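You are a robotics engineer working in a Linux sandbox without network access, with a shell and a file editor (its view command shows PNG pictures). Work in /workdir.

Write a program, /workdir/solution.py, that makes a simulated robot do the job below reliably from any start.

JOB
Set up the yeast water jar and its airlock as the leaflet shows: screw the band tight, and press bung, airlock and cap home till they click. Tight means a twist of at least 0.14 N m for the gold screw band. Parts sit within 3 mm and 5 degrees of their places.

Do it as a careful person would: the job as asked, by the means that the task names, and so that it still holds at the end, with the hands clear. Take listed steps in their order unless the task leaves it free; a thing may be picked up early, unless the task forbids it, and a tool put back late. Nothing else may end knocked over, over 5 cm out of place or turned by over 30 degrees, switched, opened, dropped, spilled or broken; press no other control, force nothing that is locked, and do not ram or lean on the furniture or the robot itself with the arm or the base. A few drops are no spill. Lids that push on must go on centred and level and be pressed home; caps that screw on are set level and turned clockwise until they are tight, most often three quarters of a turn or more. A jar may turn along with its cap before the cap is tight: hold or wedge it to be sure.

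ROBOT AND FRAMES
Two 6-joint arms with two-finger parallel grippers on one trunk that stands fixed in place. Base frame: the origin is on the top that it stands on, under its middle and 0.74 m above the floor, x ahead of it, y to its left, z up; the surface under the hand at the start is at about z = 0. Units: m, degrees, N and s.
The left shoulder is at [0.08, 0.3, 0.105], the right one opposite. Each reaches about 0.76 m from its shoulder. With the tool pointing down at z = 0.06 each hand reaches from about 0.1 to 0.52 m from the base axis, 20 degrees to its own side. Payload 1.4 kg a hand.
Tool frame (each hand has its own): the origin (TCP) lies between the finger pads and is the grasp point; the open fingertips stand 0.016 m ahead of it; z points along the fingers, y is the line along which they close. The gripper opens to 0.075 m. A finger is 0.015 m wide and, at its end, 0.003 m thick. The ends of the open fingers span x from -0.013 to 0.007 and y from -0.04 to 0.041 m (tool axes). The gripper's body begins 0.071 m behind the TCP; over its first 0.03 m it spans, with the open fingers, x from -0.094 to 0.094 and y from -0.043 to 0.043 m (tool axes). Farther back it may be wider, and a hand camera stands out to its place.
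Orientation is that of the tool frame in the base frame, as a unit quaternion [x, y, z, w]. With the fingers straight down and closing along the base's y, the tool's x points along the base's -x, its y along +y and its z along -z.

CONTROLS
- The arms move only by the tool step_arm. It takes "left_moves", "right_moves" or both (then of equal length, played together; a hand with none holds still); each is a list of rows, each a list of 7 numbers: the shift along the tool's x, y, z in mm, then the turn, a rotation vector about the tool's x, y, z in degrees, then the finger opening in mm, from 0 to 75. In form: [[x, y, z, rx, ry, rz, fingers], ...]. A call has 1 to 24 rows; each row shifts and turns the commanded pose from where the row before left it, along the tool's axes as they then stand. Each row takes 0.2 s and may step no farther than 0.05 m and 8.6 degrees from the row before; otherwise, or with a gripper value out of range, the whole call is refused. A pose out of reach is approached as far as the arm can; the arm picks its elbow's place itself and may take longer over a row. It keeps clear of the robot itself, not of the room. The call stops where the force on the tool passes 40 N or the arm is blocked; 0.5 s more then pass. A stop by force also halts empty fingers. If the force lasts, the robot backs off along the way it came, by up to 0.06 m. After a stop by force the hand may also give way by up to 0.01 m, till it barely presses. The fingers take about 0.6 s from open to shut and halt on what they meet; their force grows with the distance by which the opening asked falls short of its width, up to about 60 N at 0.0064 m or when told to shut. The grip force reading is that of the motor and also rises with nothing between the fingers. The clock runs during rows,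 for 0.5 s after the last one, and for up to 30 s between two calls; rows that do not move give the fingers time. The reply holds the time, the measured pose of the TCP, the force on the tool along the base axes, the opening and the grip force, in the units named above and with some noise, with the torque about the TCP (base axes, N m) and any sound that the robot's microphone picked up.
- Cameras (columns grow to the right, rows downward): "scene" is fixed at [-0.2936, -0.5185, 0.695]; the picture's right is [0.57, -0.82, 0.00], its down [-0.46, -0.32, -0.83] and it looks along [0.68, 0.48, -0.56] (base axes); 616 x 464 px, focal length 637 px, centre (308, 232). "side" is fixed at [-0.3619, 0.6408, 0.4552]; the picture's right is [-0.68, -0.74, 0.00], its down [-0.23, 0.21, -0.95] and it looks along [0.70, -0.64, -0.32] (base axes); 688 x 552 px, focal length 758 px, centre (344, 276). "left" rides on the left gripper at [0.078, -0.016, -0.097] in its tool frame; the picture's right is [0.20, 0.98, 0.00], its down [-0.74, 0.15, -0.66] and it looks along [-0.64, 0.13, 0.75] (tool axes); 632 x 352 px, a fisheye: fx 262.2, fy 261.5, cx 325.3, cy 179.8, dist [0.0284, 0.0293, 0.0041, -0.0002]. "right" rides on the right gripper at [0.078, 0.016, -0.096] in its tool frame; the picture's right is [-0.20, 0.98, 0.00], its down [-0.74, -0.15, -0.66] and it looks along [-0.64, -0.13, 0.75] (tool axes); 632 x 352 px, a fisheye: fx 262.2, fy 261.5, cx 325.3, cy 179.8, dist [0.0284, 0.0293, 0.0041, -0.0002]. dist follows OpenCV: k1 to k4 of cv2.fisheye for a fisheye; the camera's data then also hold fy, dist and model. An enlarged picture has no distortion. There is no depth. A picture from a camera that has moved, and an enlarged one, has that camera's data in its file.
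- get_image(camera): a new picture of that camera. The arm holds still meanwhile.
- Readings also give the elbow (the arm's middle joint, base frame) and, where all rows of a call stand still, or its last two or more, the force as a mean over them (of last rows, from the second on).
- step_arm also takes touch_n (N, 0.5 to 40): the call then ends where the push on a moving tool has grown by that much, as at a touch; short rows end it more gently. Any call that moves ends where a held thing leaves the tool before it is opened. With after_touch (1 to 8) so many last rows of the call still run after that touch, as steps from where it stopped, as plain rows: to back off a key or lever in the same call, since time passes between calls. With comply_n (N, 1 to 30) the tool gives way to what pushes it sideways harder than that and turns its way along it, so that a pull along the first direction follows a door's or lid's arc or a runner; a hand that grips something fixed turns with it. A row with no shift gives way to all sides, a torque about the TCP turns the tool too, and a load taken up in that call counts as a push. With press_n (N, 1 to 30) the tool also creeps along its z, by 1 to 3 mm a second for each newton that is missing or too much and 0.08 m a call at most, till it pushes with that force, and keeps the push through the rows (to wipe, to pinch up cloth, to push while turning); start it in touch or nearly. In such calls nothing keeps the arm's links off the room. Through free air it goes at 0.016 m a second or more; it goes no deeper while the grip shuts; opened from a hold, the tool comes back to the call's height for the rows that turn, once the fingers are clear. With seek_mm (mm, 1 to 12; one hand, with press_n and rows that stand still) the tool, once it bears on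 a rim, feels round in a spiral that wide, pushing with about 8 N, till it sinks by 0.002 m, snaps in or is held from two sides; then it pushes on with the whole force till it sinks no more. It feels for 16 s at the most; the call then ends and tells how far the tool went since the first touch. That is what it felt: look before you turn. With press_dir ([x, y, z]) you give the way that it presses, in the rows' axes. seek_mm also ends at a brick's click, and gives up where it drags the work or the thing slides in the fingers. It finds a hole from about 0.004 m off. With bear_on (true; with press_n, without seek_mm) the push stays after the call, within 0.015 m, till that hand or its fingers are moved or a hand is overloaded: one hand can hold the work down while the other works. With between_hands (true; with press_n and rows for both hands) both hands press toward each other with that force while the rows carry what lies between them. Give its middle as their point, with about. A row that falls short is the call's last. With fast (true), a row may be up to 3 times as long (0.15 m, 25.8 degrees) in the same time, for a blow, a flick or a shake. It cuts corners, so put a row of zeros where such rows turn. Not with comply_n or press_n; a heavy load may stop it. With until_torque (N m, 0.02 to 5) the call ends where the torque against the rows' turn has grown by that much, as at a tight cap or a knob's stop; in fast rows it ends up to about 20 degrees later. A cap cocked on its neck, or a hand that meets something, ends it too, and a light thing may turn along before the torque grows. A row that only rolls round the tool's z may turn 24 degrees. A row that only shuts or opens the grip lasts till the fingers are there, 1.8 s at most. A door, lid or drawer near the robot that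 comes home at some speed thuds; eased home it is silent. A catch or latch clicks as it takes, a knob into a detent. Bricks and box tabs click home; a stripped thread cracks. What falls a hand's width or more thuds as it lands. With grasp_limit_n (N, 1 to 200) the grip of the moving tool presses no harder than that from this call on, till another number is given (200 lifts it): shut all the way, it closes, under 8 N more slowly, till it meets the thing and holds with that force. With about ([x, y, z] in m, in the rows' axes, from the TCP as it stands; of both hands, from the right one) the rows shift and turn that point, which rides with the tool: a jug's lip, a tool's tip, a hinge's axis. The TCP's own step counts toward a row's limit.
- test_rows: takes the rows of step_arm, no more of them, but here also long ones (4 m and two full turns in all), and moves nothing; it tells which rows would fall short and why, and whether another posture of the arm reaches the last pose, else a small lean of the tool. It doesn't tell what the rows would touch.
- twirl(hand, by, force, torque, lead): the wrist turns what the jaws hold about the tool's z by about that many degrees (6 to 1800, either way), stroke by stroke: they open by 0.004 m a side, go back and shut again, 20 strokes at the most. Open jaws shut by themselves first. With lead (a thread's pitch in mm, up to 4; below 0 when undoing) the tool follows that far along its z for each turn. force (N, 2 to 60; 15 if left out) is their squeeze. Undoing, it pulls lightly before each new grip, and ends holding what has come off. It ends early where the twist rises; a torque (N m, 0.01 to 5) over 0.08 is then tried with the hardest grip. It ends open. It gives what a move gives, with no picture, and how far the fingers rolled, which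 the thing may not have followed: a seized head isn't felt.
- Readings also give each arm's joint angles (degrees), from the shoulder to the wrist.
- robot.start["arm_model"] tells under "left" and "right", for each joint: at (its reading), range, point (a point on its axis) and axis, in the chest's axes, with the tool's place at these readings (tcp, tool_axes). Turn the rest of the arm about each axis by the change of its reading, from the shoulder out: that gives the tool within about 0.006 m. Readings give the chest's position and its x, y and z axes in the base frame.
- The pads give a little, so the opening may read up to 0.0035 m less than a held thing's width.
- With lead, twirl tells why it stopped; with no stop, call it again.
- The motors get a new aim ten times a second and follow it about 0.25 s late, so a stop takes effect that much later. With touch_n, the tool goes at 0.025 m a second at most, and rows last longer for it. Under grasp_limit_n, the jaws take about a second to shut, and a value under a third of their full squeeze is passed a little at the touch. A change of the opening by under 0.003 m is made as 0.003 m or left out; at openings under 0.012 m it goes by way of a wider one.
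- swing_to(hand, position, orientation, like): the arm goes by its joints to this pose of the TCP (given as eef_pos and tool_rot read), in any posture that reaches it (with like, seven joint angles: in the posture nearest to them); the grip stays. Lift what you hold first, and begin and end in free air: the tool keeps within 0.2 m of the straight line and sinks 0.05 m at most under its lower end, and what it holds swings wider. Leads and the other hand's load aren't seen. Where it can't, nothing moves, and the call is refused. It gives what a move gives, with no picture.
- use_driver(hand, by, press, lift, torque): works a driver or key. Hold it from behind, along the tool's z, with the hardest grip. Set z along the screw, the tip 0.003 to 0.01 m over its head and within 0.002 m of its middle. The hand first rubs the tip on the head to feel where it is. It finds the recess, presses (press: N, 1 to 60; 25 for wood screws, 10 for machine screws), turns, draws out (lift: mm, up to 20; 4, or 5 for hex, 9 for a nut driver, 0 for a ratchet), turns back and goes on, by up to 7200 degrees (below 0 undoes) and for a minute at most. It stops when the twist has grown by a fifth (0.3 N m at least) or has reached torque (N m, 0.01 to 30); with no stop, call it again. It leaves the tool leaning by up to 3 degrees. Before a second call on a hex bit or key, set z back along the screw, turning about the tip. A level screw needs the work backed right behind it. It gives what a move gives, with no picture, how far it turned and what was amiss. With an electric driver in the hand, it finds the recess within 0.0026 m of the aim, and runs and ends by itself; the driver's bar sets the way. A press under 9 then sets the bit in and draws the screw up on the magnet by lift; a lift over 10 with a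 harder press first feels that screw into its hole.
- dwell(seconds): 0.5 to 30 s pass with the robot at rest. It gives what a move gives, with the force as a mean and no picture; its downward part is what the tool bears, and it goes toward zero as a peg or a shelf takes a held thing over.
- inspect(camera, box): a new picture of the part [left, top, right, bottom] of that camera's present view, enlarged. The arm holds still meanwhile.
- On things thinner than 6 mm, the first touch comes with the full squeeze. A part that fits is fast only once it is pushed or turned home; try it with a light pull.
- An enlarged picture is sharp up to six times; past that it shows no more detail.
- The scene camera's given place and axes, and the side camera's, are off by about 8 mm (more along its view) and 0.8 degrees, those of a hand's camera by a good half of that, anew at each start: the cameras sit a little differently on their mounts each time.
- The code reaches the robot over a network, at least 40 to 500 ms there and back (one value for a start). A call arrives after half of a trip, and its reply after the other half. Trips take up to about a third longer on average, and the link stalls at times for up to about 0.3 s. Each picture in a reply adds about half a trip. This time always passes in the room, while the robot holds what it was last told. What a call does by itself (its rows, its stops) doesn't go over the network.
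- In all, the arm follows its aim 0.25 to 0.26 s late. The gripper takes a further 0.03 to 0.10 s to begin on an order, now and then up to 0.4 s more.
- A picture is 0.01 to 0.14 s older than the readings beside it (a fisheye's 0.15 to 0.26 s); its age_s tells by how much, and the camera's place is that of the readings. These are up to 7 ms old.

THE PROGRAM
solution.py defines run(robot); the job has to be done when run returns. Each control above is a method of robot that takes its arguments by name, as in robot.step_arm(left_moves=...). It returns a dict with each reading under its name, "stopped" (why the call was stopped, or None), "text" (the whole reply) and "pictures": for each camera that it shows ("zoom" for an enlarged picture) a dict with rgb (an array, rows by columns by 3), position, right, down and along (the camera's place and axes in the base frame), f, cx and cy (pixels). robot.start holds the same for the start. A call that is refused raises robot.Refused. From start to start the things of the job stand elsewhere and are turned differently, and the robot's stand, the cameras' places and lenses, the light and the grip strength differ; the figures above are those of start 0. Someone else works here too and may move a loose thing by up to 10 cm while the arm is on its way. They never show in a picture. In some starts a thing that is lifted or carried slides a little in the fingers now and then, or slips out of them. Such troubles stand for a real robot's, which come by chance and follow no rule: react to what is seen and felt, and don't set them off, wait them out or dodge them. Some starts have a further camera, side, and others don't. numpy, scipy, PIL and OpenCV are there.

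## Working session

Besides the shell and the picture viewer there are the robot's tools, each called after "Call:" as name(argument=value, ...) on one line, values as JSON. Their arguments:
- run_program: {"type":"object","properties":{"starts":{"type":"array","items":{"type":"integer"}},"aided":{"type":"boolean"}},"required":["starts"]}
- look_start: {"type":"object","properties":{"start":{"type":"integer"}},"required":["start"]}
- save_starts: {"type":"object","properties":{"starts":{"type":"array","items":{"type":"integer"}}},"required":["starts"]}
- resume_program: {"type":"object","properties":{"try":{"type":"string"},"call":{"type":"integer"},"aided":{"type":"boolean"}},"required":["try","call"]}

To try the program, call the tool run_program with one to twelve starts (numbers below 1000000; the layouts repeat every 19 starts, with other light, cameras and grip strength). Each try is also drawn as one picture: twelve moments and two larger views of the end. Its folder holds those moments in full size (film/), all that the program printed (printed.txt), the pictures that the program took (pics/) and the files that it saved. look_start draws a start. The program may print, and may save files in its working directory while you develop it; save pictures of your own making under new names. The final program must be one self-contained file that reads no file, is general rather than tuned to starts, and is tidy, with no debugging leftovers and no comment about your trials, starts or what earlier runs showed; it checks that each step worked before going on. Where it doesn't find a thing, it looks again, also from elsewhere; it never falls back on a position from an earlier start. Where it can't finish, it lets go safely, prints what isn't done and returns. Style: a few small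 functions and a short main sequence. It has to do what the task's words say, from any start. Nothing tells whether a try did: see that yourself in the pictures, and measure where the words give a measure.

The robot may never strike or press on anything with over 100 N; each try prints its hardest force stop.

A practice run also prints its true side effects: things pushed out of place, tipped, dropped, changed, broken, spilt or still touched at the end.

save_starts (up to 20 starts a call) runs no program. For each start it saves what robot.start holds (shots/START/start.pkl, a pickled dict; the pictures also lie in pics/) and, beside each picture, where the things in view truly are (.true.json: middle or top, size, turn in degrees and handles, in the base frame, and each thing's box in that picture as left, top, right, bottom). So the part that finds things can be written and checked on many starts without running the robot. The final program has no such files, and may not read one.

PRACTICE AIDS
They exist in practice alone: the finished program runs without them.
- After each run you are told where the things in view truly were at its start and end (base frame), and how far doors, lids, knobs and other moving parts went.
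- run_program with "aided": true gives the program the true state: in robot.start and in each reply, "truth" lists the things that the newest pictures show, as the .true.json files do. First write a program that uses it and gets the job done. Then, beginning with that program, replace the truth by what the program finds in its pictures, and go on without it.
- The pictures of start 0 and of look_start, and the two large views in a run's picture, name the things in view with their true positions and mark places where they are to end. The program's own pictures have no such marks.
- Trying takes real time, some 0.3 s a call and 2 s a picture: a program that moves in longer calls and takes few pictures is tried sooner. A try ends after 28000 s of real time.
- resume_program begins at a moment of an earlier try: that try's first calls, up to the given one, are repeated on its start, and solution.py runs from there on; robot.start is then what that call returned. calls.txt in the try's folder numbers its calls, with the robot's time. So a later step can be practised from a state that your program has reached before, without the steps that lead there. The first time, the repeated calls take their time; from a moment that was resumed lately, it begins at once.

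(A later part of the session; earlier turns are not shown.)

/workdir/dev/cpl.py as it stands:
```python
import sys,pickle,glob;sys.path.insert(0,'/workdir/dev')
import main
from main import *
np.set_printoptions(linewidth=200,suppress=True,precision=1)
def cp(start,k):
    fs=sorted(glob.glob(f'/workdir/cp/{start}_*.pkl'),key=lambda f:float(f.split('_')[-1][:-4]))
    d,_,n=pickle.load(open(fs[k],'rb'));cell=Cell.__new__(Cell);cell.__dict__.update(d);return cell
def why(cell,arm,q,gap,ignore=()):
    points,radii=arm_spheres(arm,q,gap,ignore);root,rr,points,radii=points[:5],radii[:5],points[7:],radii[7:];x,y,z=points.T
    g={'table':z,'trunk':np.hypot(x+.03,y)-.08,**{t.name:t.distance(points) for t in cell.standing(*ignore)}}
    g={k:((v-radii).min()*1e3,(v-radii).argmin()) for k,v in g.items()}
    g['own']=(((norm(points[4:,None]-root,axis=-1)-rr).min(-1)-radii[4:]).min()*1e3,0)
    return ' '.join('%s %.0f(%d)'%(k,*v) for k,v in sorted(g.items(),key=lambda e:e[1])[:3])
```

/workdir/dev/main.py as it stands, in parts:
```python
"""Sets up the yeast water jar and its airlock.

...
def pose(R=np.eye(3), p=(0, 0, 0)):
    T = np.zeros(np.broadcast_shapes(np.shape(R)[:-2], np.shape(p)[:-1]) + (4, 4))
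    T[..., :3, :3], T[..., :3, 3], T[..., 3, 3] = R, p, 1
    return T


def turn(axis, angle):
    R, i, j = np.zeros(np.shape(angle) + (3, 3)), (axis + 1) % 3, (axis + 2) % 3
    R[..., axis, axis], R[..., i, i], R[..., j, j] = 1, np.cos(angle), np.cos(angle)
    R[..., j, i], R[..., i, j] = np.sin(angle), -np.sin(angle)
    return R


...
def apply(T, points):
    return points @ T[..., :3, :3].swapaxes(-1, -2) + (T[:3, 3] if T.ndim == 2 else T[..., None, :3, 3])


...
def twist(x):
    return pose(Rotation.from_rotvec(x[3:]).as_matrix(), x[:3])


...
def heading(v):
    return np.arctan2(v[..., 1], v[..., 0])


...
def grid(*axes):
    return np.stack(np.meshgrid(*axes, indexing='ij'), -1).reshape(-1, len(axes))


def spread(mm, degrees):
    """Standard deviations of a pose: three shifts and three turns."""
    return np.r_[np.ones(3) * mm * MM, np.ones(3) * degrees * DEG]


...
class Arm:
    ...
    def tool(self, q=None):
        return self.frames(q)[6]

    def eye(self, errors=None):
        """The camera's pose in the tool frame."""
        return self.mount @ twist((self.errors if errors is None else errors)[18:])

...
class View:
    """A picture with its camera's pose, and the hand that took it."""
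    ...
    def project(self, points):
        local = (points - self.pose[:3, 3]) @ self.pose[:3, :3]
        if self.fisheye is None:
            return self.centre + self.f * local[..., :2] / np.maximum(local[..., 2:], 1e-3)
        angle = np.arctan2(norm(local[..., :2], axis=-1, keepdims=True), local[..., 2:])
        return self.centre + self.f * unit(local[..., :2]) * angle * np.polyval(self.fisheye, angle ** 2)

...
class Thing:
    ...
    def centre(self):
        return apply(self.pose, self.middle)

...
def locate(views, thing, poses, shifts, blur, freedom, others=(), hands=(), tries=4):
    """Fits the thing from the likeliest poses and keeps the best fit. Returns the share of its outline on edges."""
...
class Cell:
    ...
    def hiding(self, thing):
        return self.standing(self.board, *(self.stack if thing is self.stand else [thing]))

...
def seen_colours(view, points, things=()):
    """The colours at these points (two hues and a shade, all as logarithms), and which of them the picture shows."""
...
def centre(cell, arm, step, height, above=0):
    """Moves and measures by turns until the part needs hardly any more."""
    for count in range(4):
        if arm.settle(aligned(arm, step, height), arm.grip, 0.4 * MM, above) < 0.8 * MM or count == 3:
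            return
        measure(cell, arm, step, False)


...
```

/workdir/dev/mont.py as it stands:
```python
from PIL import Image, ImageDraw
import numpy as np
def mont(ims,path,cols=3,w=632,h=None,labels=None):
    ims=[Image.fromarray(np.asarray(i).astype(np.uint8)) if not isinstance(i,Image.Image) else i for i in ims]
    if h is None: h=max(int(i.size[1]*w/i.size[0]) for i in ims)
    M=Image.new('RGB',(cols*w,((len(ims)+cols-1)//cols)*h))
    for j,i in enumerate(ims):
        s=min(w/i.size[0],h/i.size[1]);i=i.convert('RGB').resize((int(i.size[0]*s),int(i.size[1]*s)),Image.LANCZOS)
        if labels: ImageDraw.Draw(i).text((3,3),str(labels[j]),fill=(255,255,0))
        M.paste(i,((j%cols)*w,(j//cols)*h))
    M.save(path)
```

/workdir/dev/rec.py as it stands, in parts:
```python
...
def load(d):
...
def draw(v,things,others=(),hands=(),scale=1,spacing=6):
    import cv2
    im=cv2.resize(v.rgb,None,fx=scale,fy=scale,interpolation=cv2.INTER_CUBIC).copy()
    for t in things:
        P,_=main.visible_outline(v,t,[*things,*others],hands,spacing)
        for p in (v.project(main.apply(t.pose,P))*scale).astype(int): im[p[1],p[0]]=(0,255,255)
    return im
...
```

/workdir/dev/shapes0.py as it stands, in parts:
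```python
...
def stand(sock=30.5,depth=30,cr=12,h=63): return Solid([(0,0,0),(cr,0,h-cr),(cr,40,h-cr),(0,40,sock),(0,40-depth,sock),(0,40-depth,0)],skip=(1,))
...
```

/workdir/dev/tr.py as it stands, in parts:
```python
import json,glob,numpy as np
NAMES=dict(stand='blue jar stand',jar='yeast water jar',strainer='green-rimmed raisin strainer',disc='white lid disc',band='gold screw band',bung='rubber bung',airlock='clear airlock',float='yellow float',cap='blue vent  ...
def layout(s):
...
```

View /tmp/fj.jpg

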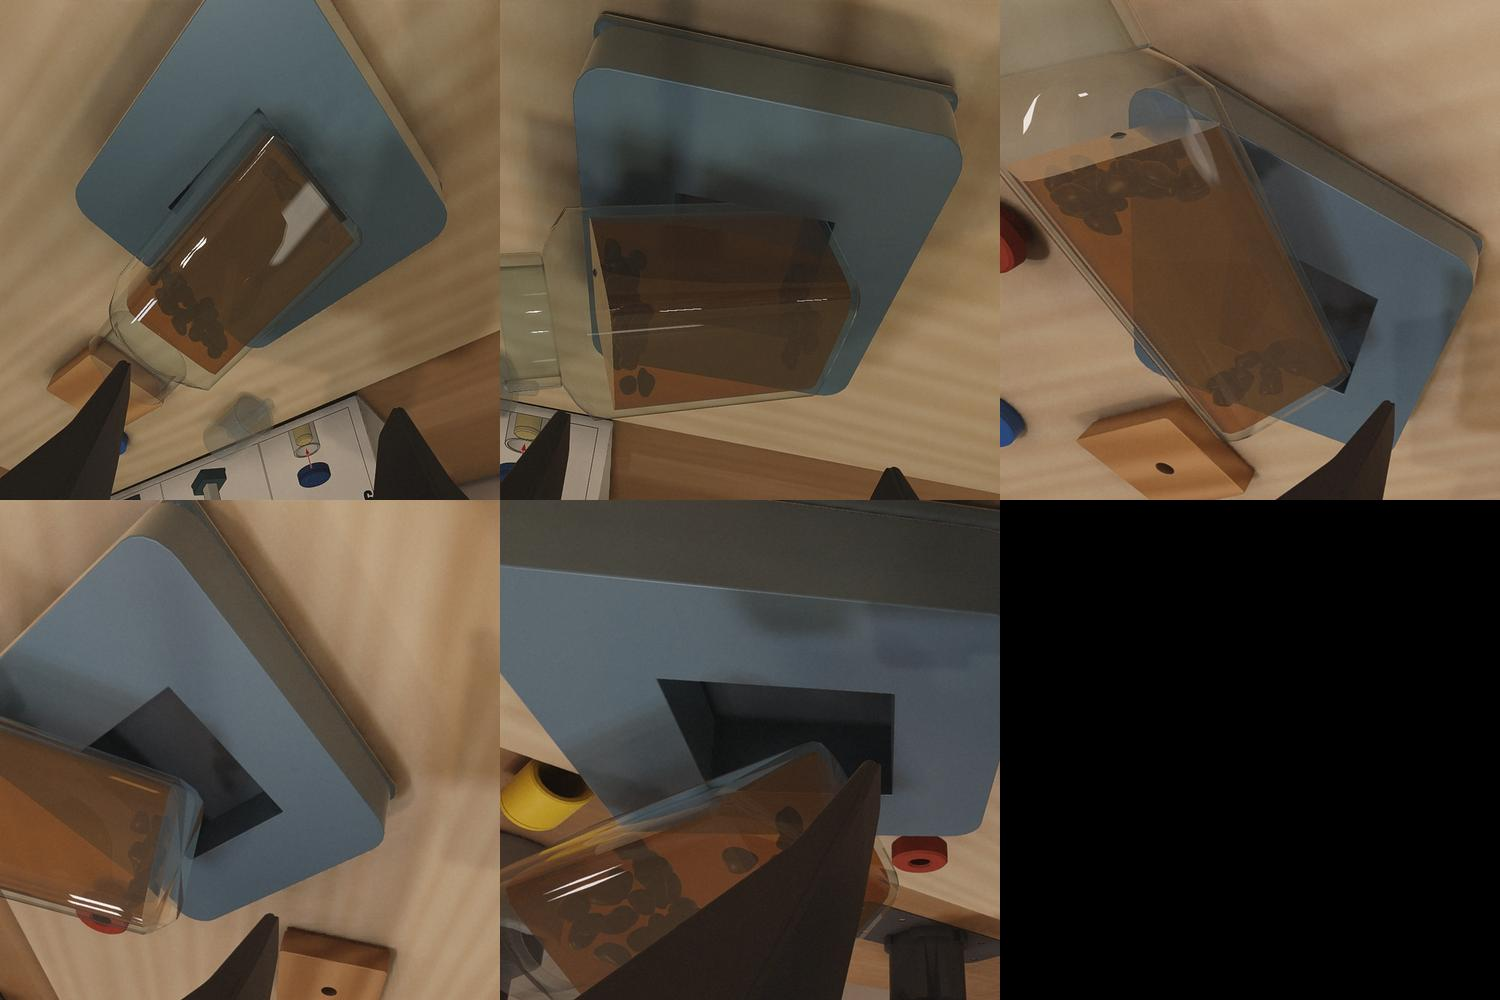

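```bash
cd /workdir/dev; cat > fl.py <<'E'
from cpl import *
import rec,cv2,time
from mont import mont
main.SHOW=lambda *a:0
def fallen(d,k=0):
    cell=cp(int(d.split('start')[1]),k);D=pickle.load(open('/workdir/runs/'+d+'/rec.pkl','rb'));V=[]
    for r in D['rec']:
        a=cell.arms[r['side']=='right'];a.q,a.slack,a.gap=r['q'],r['slack'],r['gap']
        V.append(View(r['pic'],a.tool()@a.eye(),a))
    cell.jar.pose=None
    return cell,V,D.get('truth')
E
cat > fj2.py <<'E'
from fl import *
ims=[];rs=[]
for d in ('035_start178','036_start189'):
    cell,V,T=fallen(d)
    print(T['yeast water jar'],T['blue jar stand']['centre'],cell.stand.centre()*1e3)
    for v in V[:8]:
        ims.append(v.rgb)
        L=np.log(cv2.GaussianBlur(v.smooth,(0,0),2)+.03);r=L[...,0]-L[...,1]
        rs.append(np.repeat((np.clip((r+.3)/1.1,0,1)*255)[...,None],3,2))
        print(v.arm.side,v.rgb.shape,v.f,v.pose[:3,3]*1e3)
mont(ims,'/tmp/fj.jpg',cols=4,w=400,h=400)
mont(rs,'/tmp/fj2.jpg',cols=4,w=300,h=300)
E
python3 fj2.py
```

```text
{'name': 'yeast water jar', 'centre': [0.365, -0.015, 0.082], 'size': [0.058, 0.058, 0.126], 'yaw': -87.0, 'tilt': 71, 'foot_top_z': [0.033, 0.13]} [0.364, 0.012, 0.032] [366.14  20.26  32.  ]
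left (632, 632, 3) [351.1 351.1] [319.52 146.29 254.6 ]
left (632, 632, 3) [339. 339.] [337.32 186.31 250.71]
right (632, 632, 3) [369.3 369.3] [ 300.19 -179.32  208.93]
left (632, 632, 3) [307.6 307.6] [260.05  90.98 248.85]
left (632, 632, 3) [308.2 308.2] [269.92 143.1  235.72]
left (632, 632, 3) [340.9 340.9] [273.39 -35.7  271.13]
right (632, 632, 3) [310.1 310.1] [232.35 -50.21 240.75]
{'name': 'yeast water jar', 'centre': [0.231, 0.015, 0.089], 'size': [0.058, 0.058, 0.126], 'yaw': -97.0, 'tilt': 90, 'foot_top_z': [0.048, 0.13]} [0.284, 0.012, 0.032] [285.09  15.55  32.  ]
left (632, 632, 3) [356.2 356.2] [181.16 -20.07 272.4 ]
left (632, 632, 3) [310.9 310.9] [140.79   6.23 267.81]
right (632, 632, 3) [331.1 331.1] [ 248.96 -135.78  253.74]
left (632, 632, 3) [347.7 347.7] [249.47 148.98 250.44]
left (632, 632, 3) [303.1 303.1] [279.   173.63 232.59]
left (632, 632, 3) [346.7 346.7] [194.22  79.58 269.15]
right (632, 632, 3) [374.3 374.3] [ 220.95 -158.97  238.94]
```

View /tmp/fj.jpg

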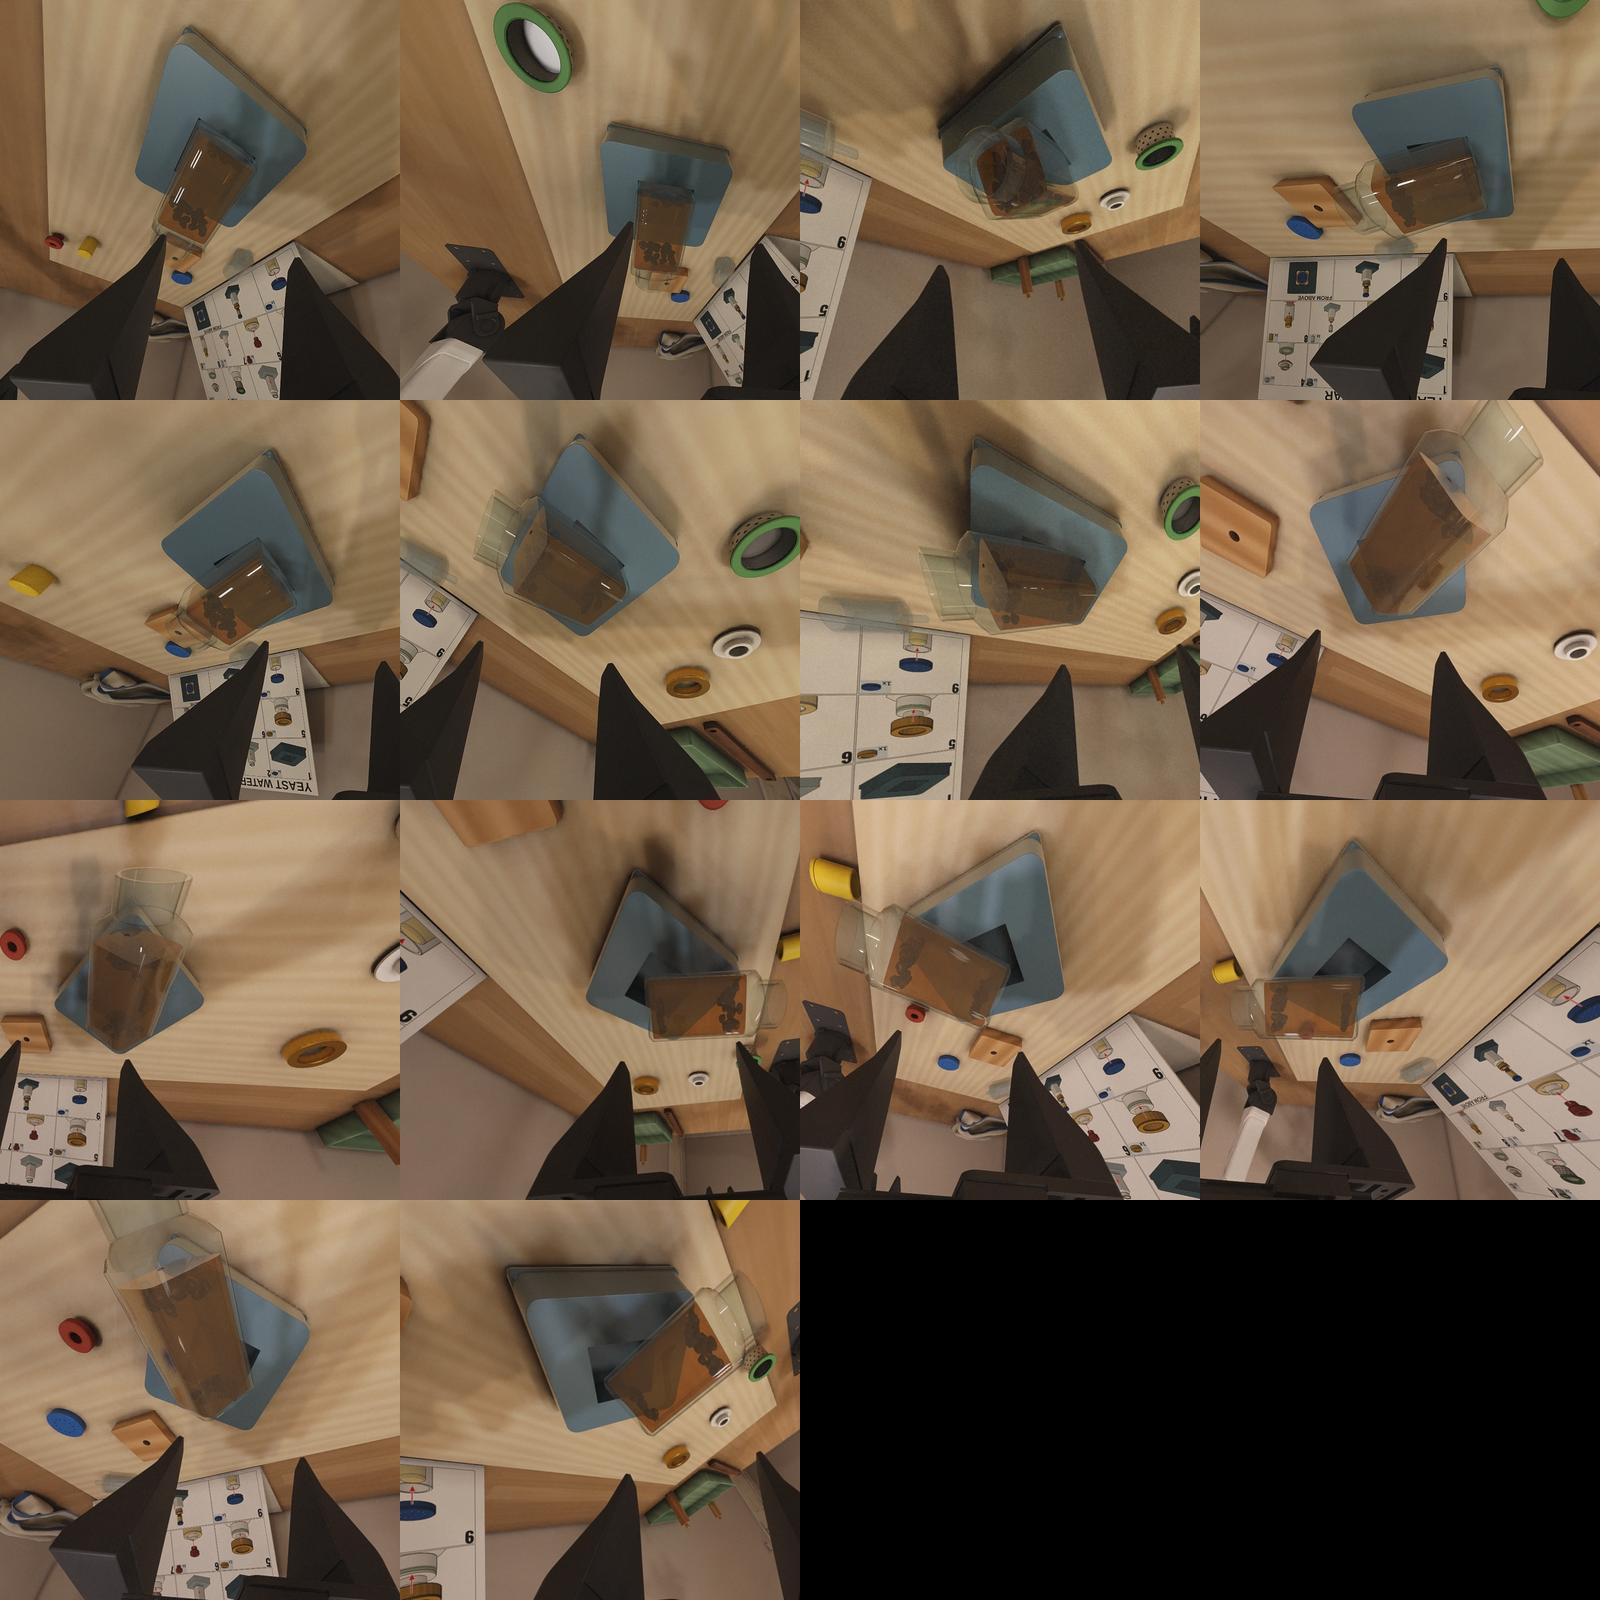

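```bash
cd /workdir/dev; cat > fj3.py <<'E'
from fl import *
from scipy.ndimage import gaussian_filter
import itertools
def amber_middle(views,spot):
    xs=np.arange(-.13,.131,.006);zs=np.arange(0,.16,.006)
    points=spot+grid(xs,xs,zs);L=[]
    for view in views:
        colours,seen=seen_colours(view,points)
        like=np.exp(-(((colours-view.arm.wood-[.22,-.2,-.21])/[.22,.28,.1])**2).sum(1))
        L.append(np.where(seen,like,.3))
    score=gaussian_filter(np.prod(L,0).reshape(len(xs),len(xs),-1)**(1/len(views)),2.5,mode='constant').ravel()
    return points[score.argmax()],score.max()
if __name__=='__main__':
  for d in ('035_start178','036_start189'):
    cell,V,T=fallen(d);off=cell.stand.centre()-T['blue jar stand']['centre'];c=np.array(T['yeast water jar']['centre'])+off
    print('true centre',c*1e3)
    for ks in ([0,2,3],[1,2,5],[0,1,3],[4,5,6],[0,2,6],[2,3,4],[0,6],[3,2],range(7)):
        t=time.time();p,s=amber_middle([V[k] for k in ks],cell.stand.centre()*[1,1,0]);print(ks,(p-c)*1e3,round(s,2),round(time.time()-t,1))
E
python3 fj3.py
```

```text
true centre [367.14  -6.74  82.  ]
[0, 2, 3] [109.  83.  26.] 0.41 0.6
[1, 2, 5] [ 1. 17.  2.] 0.34 0.4
[0, 1, 3] [  7.  11. -10.] 0.59 0.4
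[4, 5, 6] [  7.  17. -10.] 0.5 0.4
[0, 2, 6] [109.  83.  26.] 0.34 0.4
[2, 3, 4] [109.  83.  26.] 0.41 0.5
[0, 6] [  7.  17. -10.] 0.52 0.2
[3, 2] [103.  65.  26.] 0.44 0.3
range(0, 7) [ 7. 17. -4.] 0.42 0.9
true centre [232.09  18.55  89.  ]
[0, 2, 3] [19. -7. -5.] 0.64 0.4
[1, 2, 5] [ 25.  -1. -11.] 0.67 0.5
[0, 1, 3] [ 25. -13. -17.] 0.66 0.4
[4, 5, 6] [25. -1. -5.] 0.6 0.4
[0, 2, 6] [25. -7. -5.] 0.67 0.4
[2, 3, 4] [25. -7. -5.] 0.6 0.4
[0, 6] [25. -7. -5.] 0.66 0.3
[3, 2] [19. -7. -5.] 0.63 0.3
range(0, 7) [25. -7. -5.] 0.6 0.8
```

```bash
cd /workdir/dev; cat > fj4.py <<'E'
from fl import *
np.set_printoptions(precision=2)
for d,p in (('035_start178',[7,17,-6]),('036_start189',[22,-3,-3])):
    cell,V,T=fallen(d);off=cell.stand.centre()-T['blue jar stand']['centre'];c=np.array(T['yeast water jar']['centre'])+off+np.array(p)*MM
    for v in V:
        col,seen=seen_colours(v,c+random.uniform(-.02,.02,(500,3)));col=col[seen]-v.arm.wood
        c2,s2=seen_colours(v,np.array([.476,.076,.108])+random.uniform(-.02,.02,(500,3)));c2=c2[s2]-v.arm.wood
        print(v.arm.side,seen.mean(),np.percentile(col,[15,50,85],axis=0).T.ravel(),'|',s2.mean(),np.median(c2,0) if len(c2) else '')
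E
python3 fj4.py
```

```text
left 1.0 [ 0.09  0.13  0.14 -0.13 -0.11 -0.07 -0.22 -0.22 -0.21] | 1.0 [ 0.17 -0.11 -0.15]
left 1.0 [ 0.08  0.13  0.15 -0.13 -0.11 -0.05 -0.22 -0.21 -0.21] | 0.742 [ 0.17 -0.12 -0.15]
right 1.0 [-0.02  0.04  0.08 -0.01  0.07  0.1  -0.29 -0.27 -0.23] | 1.0 [ 0.17 -0.15 -0.14]
left 1.0 [ 0.09  0.11  0.13 -0.12 -0.09 -0.07 -0.21 -0.2  -0.19] | 1.0 [ 0.18 -0.14 -0.14]
left 1.0 [ 0.09  0.11  0.13 -0.12 -0.1  -0.07 -0.2  -0.19 -0.19] | 1.0 [ 0.18 -0.14 -0.15]
left 1.0 [ 0.08  0.1   0.13 -0.1  -0.08 -0.05 -0.21 -0.2  -0.19] | 1.0 [ 0.17 -0.16 -0.11]
right 1.0 [ 0.07  0.09  0.14 -0.08 -0.06 -0.02 -0.24 -0.2  -0.18] | 0.152 [ 0.18 -0.16 -0.12]
left 1.0 [ 0.13  0.16  0.18 -0.14 -0.12 -0.08 -0.19 -0.18 -0.16] | 1.0 [ 0.19 -0.14 -0.11]
left 1.0 [ 0.11  0.15  0.17 -0.12 -0.09 -0.05 -0.23 -0.22 -0.19] | 0.0 
right 1.0 [ 0.15  0.16  0.18 -0.21 -0.14 -0.09 -0.22 -0.2  -0.19] | 1.0 [ 0.19 -0.18 -0.14]
left 1.0 [ 0.16  0.18  0.2  -0.19 -0.16 -0.12 -0.17 -0.16 -0.15] | 0.05 [ 0.17 -0.15 -0.11]
left 1.0 [ 0.17  0.18  0.25 -0.25 -0.18 -0.13 -0.18 -0.16 -0.12] | 0.0 
left 1.0 [ 0.15  0.16  0.18 -0.14 -0.12 -0.09 -0.18 -0.17 -0.17] | 0.0 
right 1.0 [ 0.15  0.16  0.22 -0.25 -0.19 -0.09 -0.21 -0.18 -0.17] | 0.46 [ 0.19 -0.16 -0.12]
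```

```bash
cd /workdir/dev; cat > fj3.py <<'E'
from fl import *
from scipy.ndimage import gaussian_filter
import itertools
def amber_middle(views,spot):
    xs=np.arange(-.16,.161,.006);zs=np.arange(-.04,.18,.006)
    points=spot+grid(xs,xs,zs);L=[]
    for view in views:
        colours,seen=seen_colours(view,points)
        like=np.exp(-(((colours-view.arm.wood-[.2,-.15,-.23])/[.25,.3,.09])**2).sum(1))
        L.append(np.where(seen,like,.3))
    vol=np.min(L,0).reshape(len(xs),len(xs),-1)
    score=(gaussian_filter(vol,2.5)-gaussian_filter(vol,7)).ravel()*(points[:,2]>.03)*(points[:,2]<.12)
    k=score.argmax();second=score[norm(points-points[k],axis=1)>.07].max()
    return points[k],score.max(),second
if __name__=='__main__':
  for d in ('035_start178','036_start189'):
    cell,V,T=fallen(d);off=cell.stand.centre()-T['blue jar stand']['centre'];c=np.array(T['yeast water jar']['centre'])+off
    print('true centre',c*1e3)
    for ks in ([0,2,3],[1,2,5],[0,1,3],[4,5,6],[0,2,6],[2,3,4],[0,6],[3,2],range(7)):
        t=time.time();p,s,s2=amber_middle([V[k] for k in ks],cell.stand.centre()*[1,1,0]);print(ks,(p-c)*1e3,round(s,2),round(s2,2),round(time.time()-t,1))
E
python3 fj3.py
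```

```text
true centre [367.14  -6.74  82.  ]
[0, 2, 3] [ 7. 17. -8.] 0.2 0.17 1.0
[1, 2, 5] [ 1. 17. -2.] 0.21 0.15 0.7
[0, 1, 3] [  7.  11. -14.] 0.45 0.28 0.8
[4, 5, 6] [ 13.  17. -20.] 0.39 0.15 0.6
[0, 2, 6] [ 7. 17. -8.] 0.21 0.14 0.6
[2, 3, 4] [ 7. 17. -8.] 0.2 0.2 0.6
[0, 6] [  7.  17. -14.] 0.43 0.17 0.4
[3, 2] [ 7. 23. -8.] 0.19 0.18 0.4
range(0, 7) [ 7. 17. -2.] 0.2 0.13 1.5
true centre [232.09  18.55  89.  ]
[0, 2, 3] [31. -7. -9.] 0.34 0.17 0.6
[1, 2, 5] [ 31.  -1. -15.] 0.44 0.14 0.6
[0, 1, 3] [ 37. -13. -21.] 0.36 0.14 0.6
[4, 5, 6] [37. -1. -3.] 0.35 0.14 0.6
[0, 2, 6] [ 31. -13.  -3.] 0.44 0.24 0.6
[2, 3, 4] [37. -7. -9.] 0.32 0.15 0.6
[0, 6] [ 31. -13.  -3.] 0.44 0.24 0.4
[3, 2] [37. -7. -9.] 0.34 0.15 0.4
range(0, 7) [37. -7. -9.] 0.3 0.14 1.4
```

```bash
cd /workdir/dev; cat > fj5.py <<'E'
from fj3 import *
d=sys.argv[1]
cell,V,T=fallen(d);off=cell.stand.centre()-T['blue jar stand']['centre'];c=np.array(T['yeast water jar']['centre'])+off
jar=cell.jar;ims=[]
for ks in ([0,2,3],[1,2,5],[0,1,3],[4,5,6],[0,2,6],[2,3,4]):
    views=[V[k] for k in ks]
    p,s,s2=amber_middle(views,cell.stand.centre()*[1,1,0]);t=time.time()
    h,ti,r=grid(np.arange(0,360,15),[45,60,75,90,105],[0,30,60]).T*DEG
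    poses=pose(turn(2,h)@turn(1,ti)@turn(2,r),p)@pose(p=-UP*.045)
    share=locate(views,jar,poses,grid(*[np.arange(-18,19,4.5)]*3)*MM,4,spread(8,10),cell.hiding(jar),tries=6)
    z=jar.pose[:3,2]
    print(ks,round(share,2),(jar.centre()-c)*1e3,'tilt %.0f head %.0f roll %.0f'%(np.arccos(z[2])/DEG,heading(z)/DEG,np.arctan2(jar.pose[2,0],jar.pose[2,1])/DEG%90),round(time.time()-t),flush=True)
    ims+=[rec.draw(v,[jar],spacing=2) for v in views]
mont(ims,f'/tmp/fj_{d}.jpg',cols=6,w=300,h=300)
E
(OMP_NUM_THREADS=1 python3 fj5.py 035_start178 > /tmp/a.txt &  OMP_NUM_THREADS=1 python3 fj5.py 036_start189 > /tmp/b.txt; wait); cat /tmp/a.txt /tmp/b.txt
```

```text
[0, 2, 3] 0.4 [ 1.27  8.22 -6.18] tilt 73 head -85 roll 1 42
[1, 2, 5] 0.4 [-2.82 -0.15 -0.18] tilt 72 head -88 roll 89 44
[0, 1, 3] 0.4 [ 1.39 -3.7  -5.77] tilt 47 head -90 roll 3 37
[4, 5, 6] 0.38 [  9.35  34.13 -17.25] tilt 104 head 99 roll 61 32
[0, 2, 6] 0.43 [ -1.5   32.67 -11.75] tilt 106 head 95 roll 88 38
[2, 3, 4] 0.36 [  7.36   6.15 -14.58] tilt 45 head -107 roll 83 37
[0, 2, 3] 0.4 [-1.03 -3.19 -1.61] tilt 90 head 173 roll 53 48
[1, 2, 5] 0.49 [-0.53 -1.93 -0.85] tilt 90 head 173 roll 48 42
[0, 1, 3] 0.33 [36.6  -4.53 -9.77] tilt 103 head -2 roll 60 41
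[4, 5, 6] 0.38 [-0.23 -4.32  0.87] tilt 90 head 175 roll 47 44
[0, 2, 6] 0.51 [-0.63 -1.46 -0.81] tilt 90 head 174 roll 47 43
[2, 3, 4] 0.38 [ 0.48 -6.01  0.41] tilt 90 head 169 roll 54 39
```

```bash
cd /workdir/dev; cat > fj6.py <<'E'
from fl import *
LIQUID=grid([-24,24],[-24,24],[-43,43])*MM
def amber(view):
    logs=np.log(cv2.resize(view.smooth,None,fx=.25,fy=.25,interpolation=cv2.INTER_AREA)+.03)
    colours=np.dstack([logs[...,[0,2]]-logs[...,1:2],.25*logs.mean(-1)])
    return np.exp(-(((colours-view.arm.wood-[.22,-.2,-.22])/[.28,.33,.11])**2).sum(-1))
def fill(image,pixels):
    mask=np.zeros(image.shape,np.uint8)
    for size,value in((1.3,1),(1,2)):
        cv2.fillConvexPoly(mask,cv2.convexHull(((pixels.mean(0)+size*(pixels-pixels.mean(0)))*4-8).astype(np.int32)),value,shift=4)
    n=np.bincount(mask.ravel(),minlength=3)+10;s=np.bincount(mask.ravel(),image.ravel(),3)/n
    return s[2]-s[1]
def liquid_pose(views,spot):
    images=[amber(v) for v in views]
    poses=pose(Rotation.random(2000,random_state=random).as_matrix(),spot+random.uniform([-.1,-.1,.03],[.1,.1,.11],(2000,3)))
    for size in np.geomspace(20,1.5,12):
        scores=sum(np.array([fill(image,pixels) for pixels in view.project(apply(poses,LIQUID))]) for view,image in zip(views,images))/len(views)
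        best=poses[np.argsort(-scores)[:30]]
        poses=np.array([*best,*[T@twist(random.normal(size=6)*spread(size/1.5,size)) for T in best for _ in range(10)]])
    return best[0],scores.max()
if __name__=='__main__':
  d=sys.argv[1]
  cell,V,T=fallen(d);off=cell.stand.centre()-T['blue jar stand']['centre'];c=np.array(T['yeast water jar']['centre'])+off
  jar=cell.jar;ims=[]
  for ks in ([0,2,3],[1,2,5],[0,1,3],[4,5,6],[0,2,6],[2,3,4]):
    views=[V[k] for k in ks];t=time.time()
    L,s=liquid_pose(views,cell.stand.centre()*[1,1,0]);print(ks,round(s,2),round(time.time()-t));fits=[]
    for flip in (0,np.pi):
        P=L@pose(turn(0,flip))@pose(p=-UP*.0455)
        share=locate(views,jar,P@pose(turn(2,np.arange(0,90,15)*DEG)),grid(*[np.arange(-6,7,2)]*3)*MM,2,spread(5,6),cell.hiding(jar),tries=3)
        z=jar.pose[:3,2];fits.append((share,jar.pose))
        print('   ',round(share,2),(jar.centre()-c)*1e3,'tilt %.0f head %.0f roll %.0f'%(np.arccos(z[2])/DEG,heading(z)/DEG,np.arctan2(jar.pose[2,0],jar.pose[2,1])/DEG%90),round(time.time()-t),flush=True)
    jar.pose=max(fits,key=lambda e:e[0])[1]
    ims+=[rec.draw(v,[jar],spacing=2) for v in views]
  mont(ims,f'/tmp/fj_{d}.jpg',cols=6,w=300,h=300)
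E
(OMP_NUM_THREADS=1 python3 fj6.py 035_start178 > /tmp/a.txt 2>&1 &  OMP_NUM_THREADS=1 python3 fj6.py 036_start189 > /tmp/b.txt 2>&1; wait); cat /tmp/a.txt /tmp/b.txt
```

```text
[0, 2, 3] 0.44 3
    0.45 [ -3.33  37.28 -12.11] tilt 109 head 95 roll 2 4
    0.54 [-0.17  1.33  0.2 ] tilt 71 head -85 roll 89 5
[1, 2, 5] 0.4 3
    0.36 [ -3.85  33.08 -10.6 ] tilt 106 head 95 roll 3 4
    0.49 [-0.5   0.29 -0.02] tilt 72 head -86 roll 89 5
[0, 1, 3] 0.53 3
    0.38 [  2.39  29.1  -17.65] tilt 117 head 92 roll 80 4
    0.42 [-0.59  0.42  0.94] tilt 65 head -86 roll 89 5
[4, 5, 6] 0.43 3
    0.41 [ -2.57  33.61 -11.65] tilt 110 head 94 roll 2 4
    0.52 [-0.44  0.66  0.71] tilt 70 head -86 roll 88 5
[0, 2, 6] 0.4 3
    0.53 [0.02 0.1  0.5 ] tilt 71 head -85 roll 89 4
    0.45 [ -3.04  32.76 -10.64] tilt 107 head 96 roll 2 5
[2, 3, 4] 0.43 3
    0.42 [ 0.93 -1.59 -0.29] tilt 64 head -89 roll 87 4
    0.42 [  0.93  28.53 -17.6 ] tilt 118 head 91 roll 87 6
[0, 2, 3] 0.58 3
    0.48 [-0.58 -2.37  0.77] tilt 90 head 173 roll 45 4
    0.36 [34.53 -6.68  0.66] tilt 91 head -7 roll 45 5
[1, 2, 5] 0.59 3
    0.46 [-0.72 -1.58 -1.08] tilt 91 head 173 roll 47 4
    0.3 [36.04 -5.27 -6.72] tilt 87 head -7 roll 58 5
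[0, 1, 3] 0.55 3
    0.43 [-1.41 -3.04 -0.7 ] tilt 92 head 174 roll 44 4
    0.29 [36.46 -6.56  2.42] tilt 83 head -3 roll 44 5
[4, 5, 6] 0.56 3
    0.46 [-0.57 -2.05  0.08] tilt 91 head 173 roll 45 4
    0.31 [36.57 -5.65  1.37] tilt 87 head -6 roll 45 5
[0, 2, 6] 0.62 3
    0.35 [35.76 -6.19 -0.3 ] tilt 86 head -10 roll 43 4
    0.4 [-0.07 -0.72 -1.68] tilt 92 head 171 roll 47 6
[2, 3, 4] 0.56 3
    0.38 [34.8  -7.76  0.82] tilt 90 head -7 roll 42 5
    0.48 [-0.14 -2.66  0.79] tilt 90 head 173 roll 46 6
```

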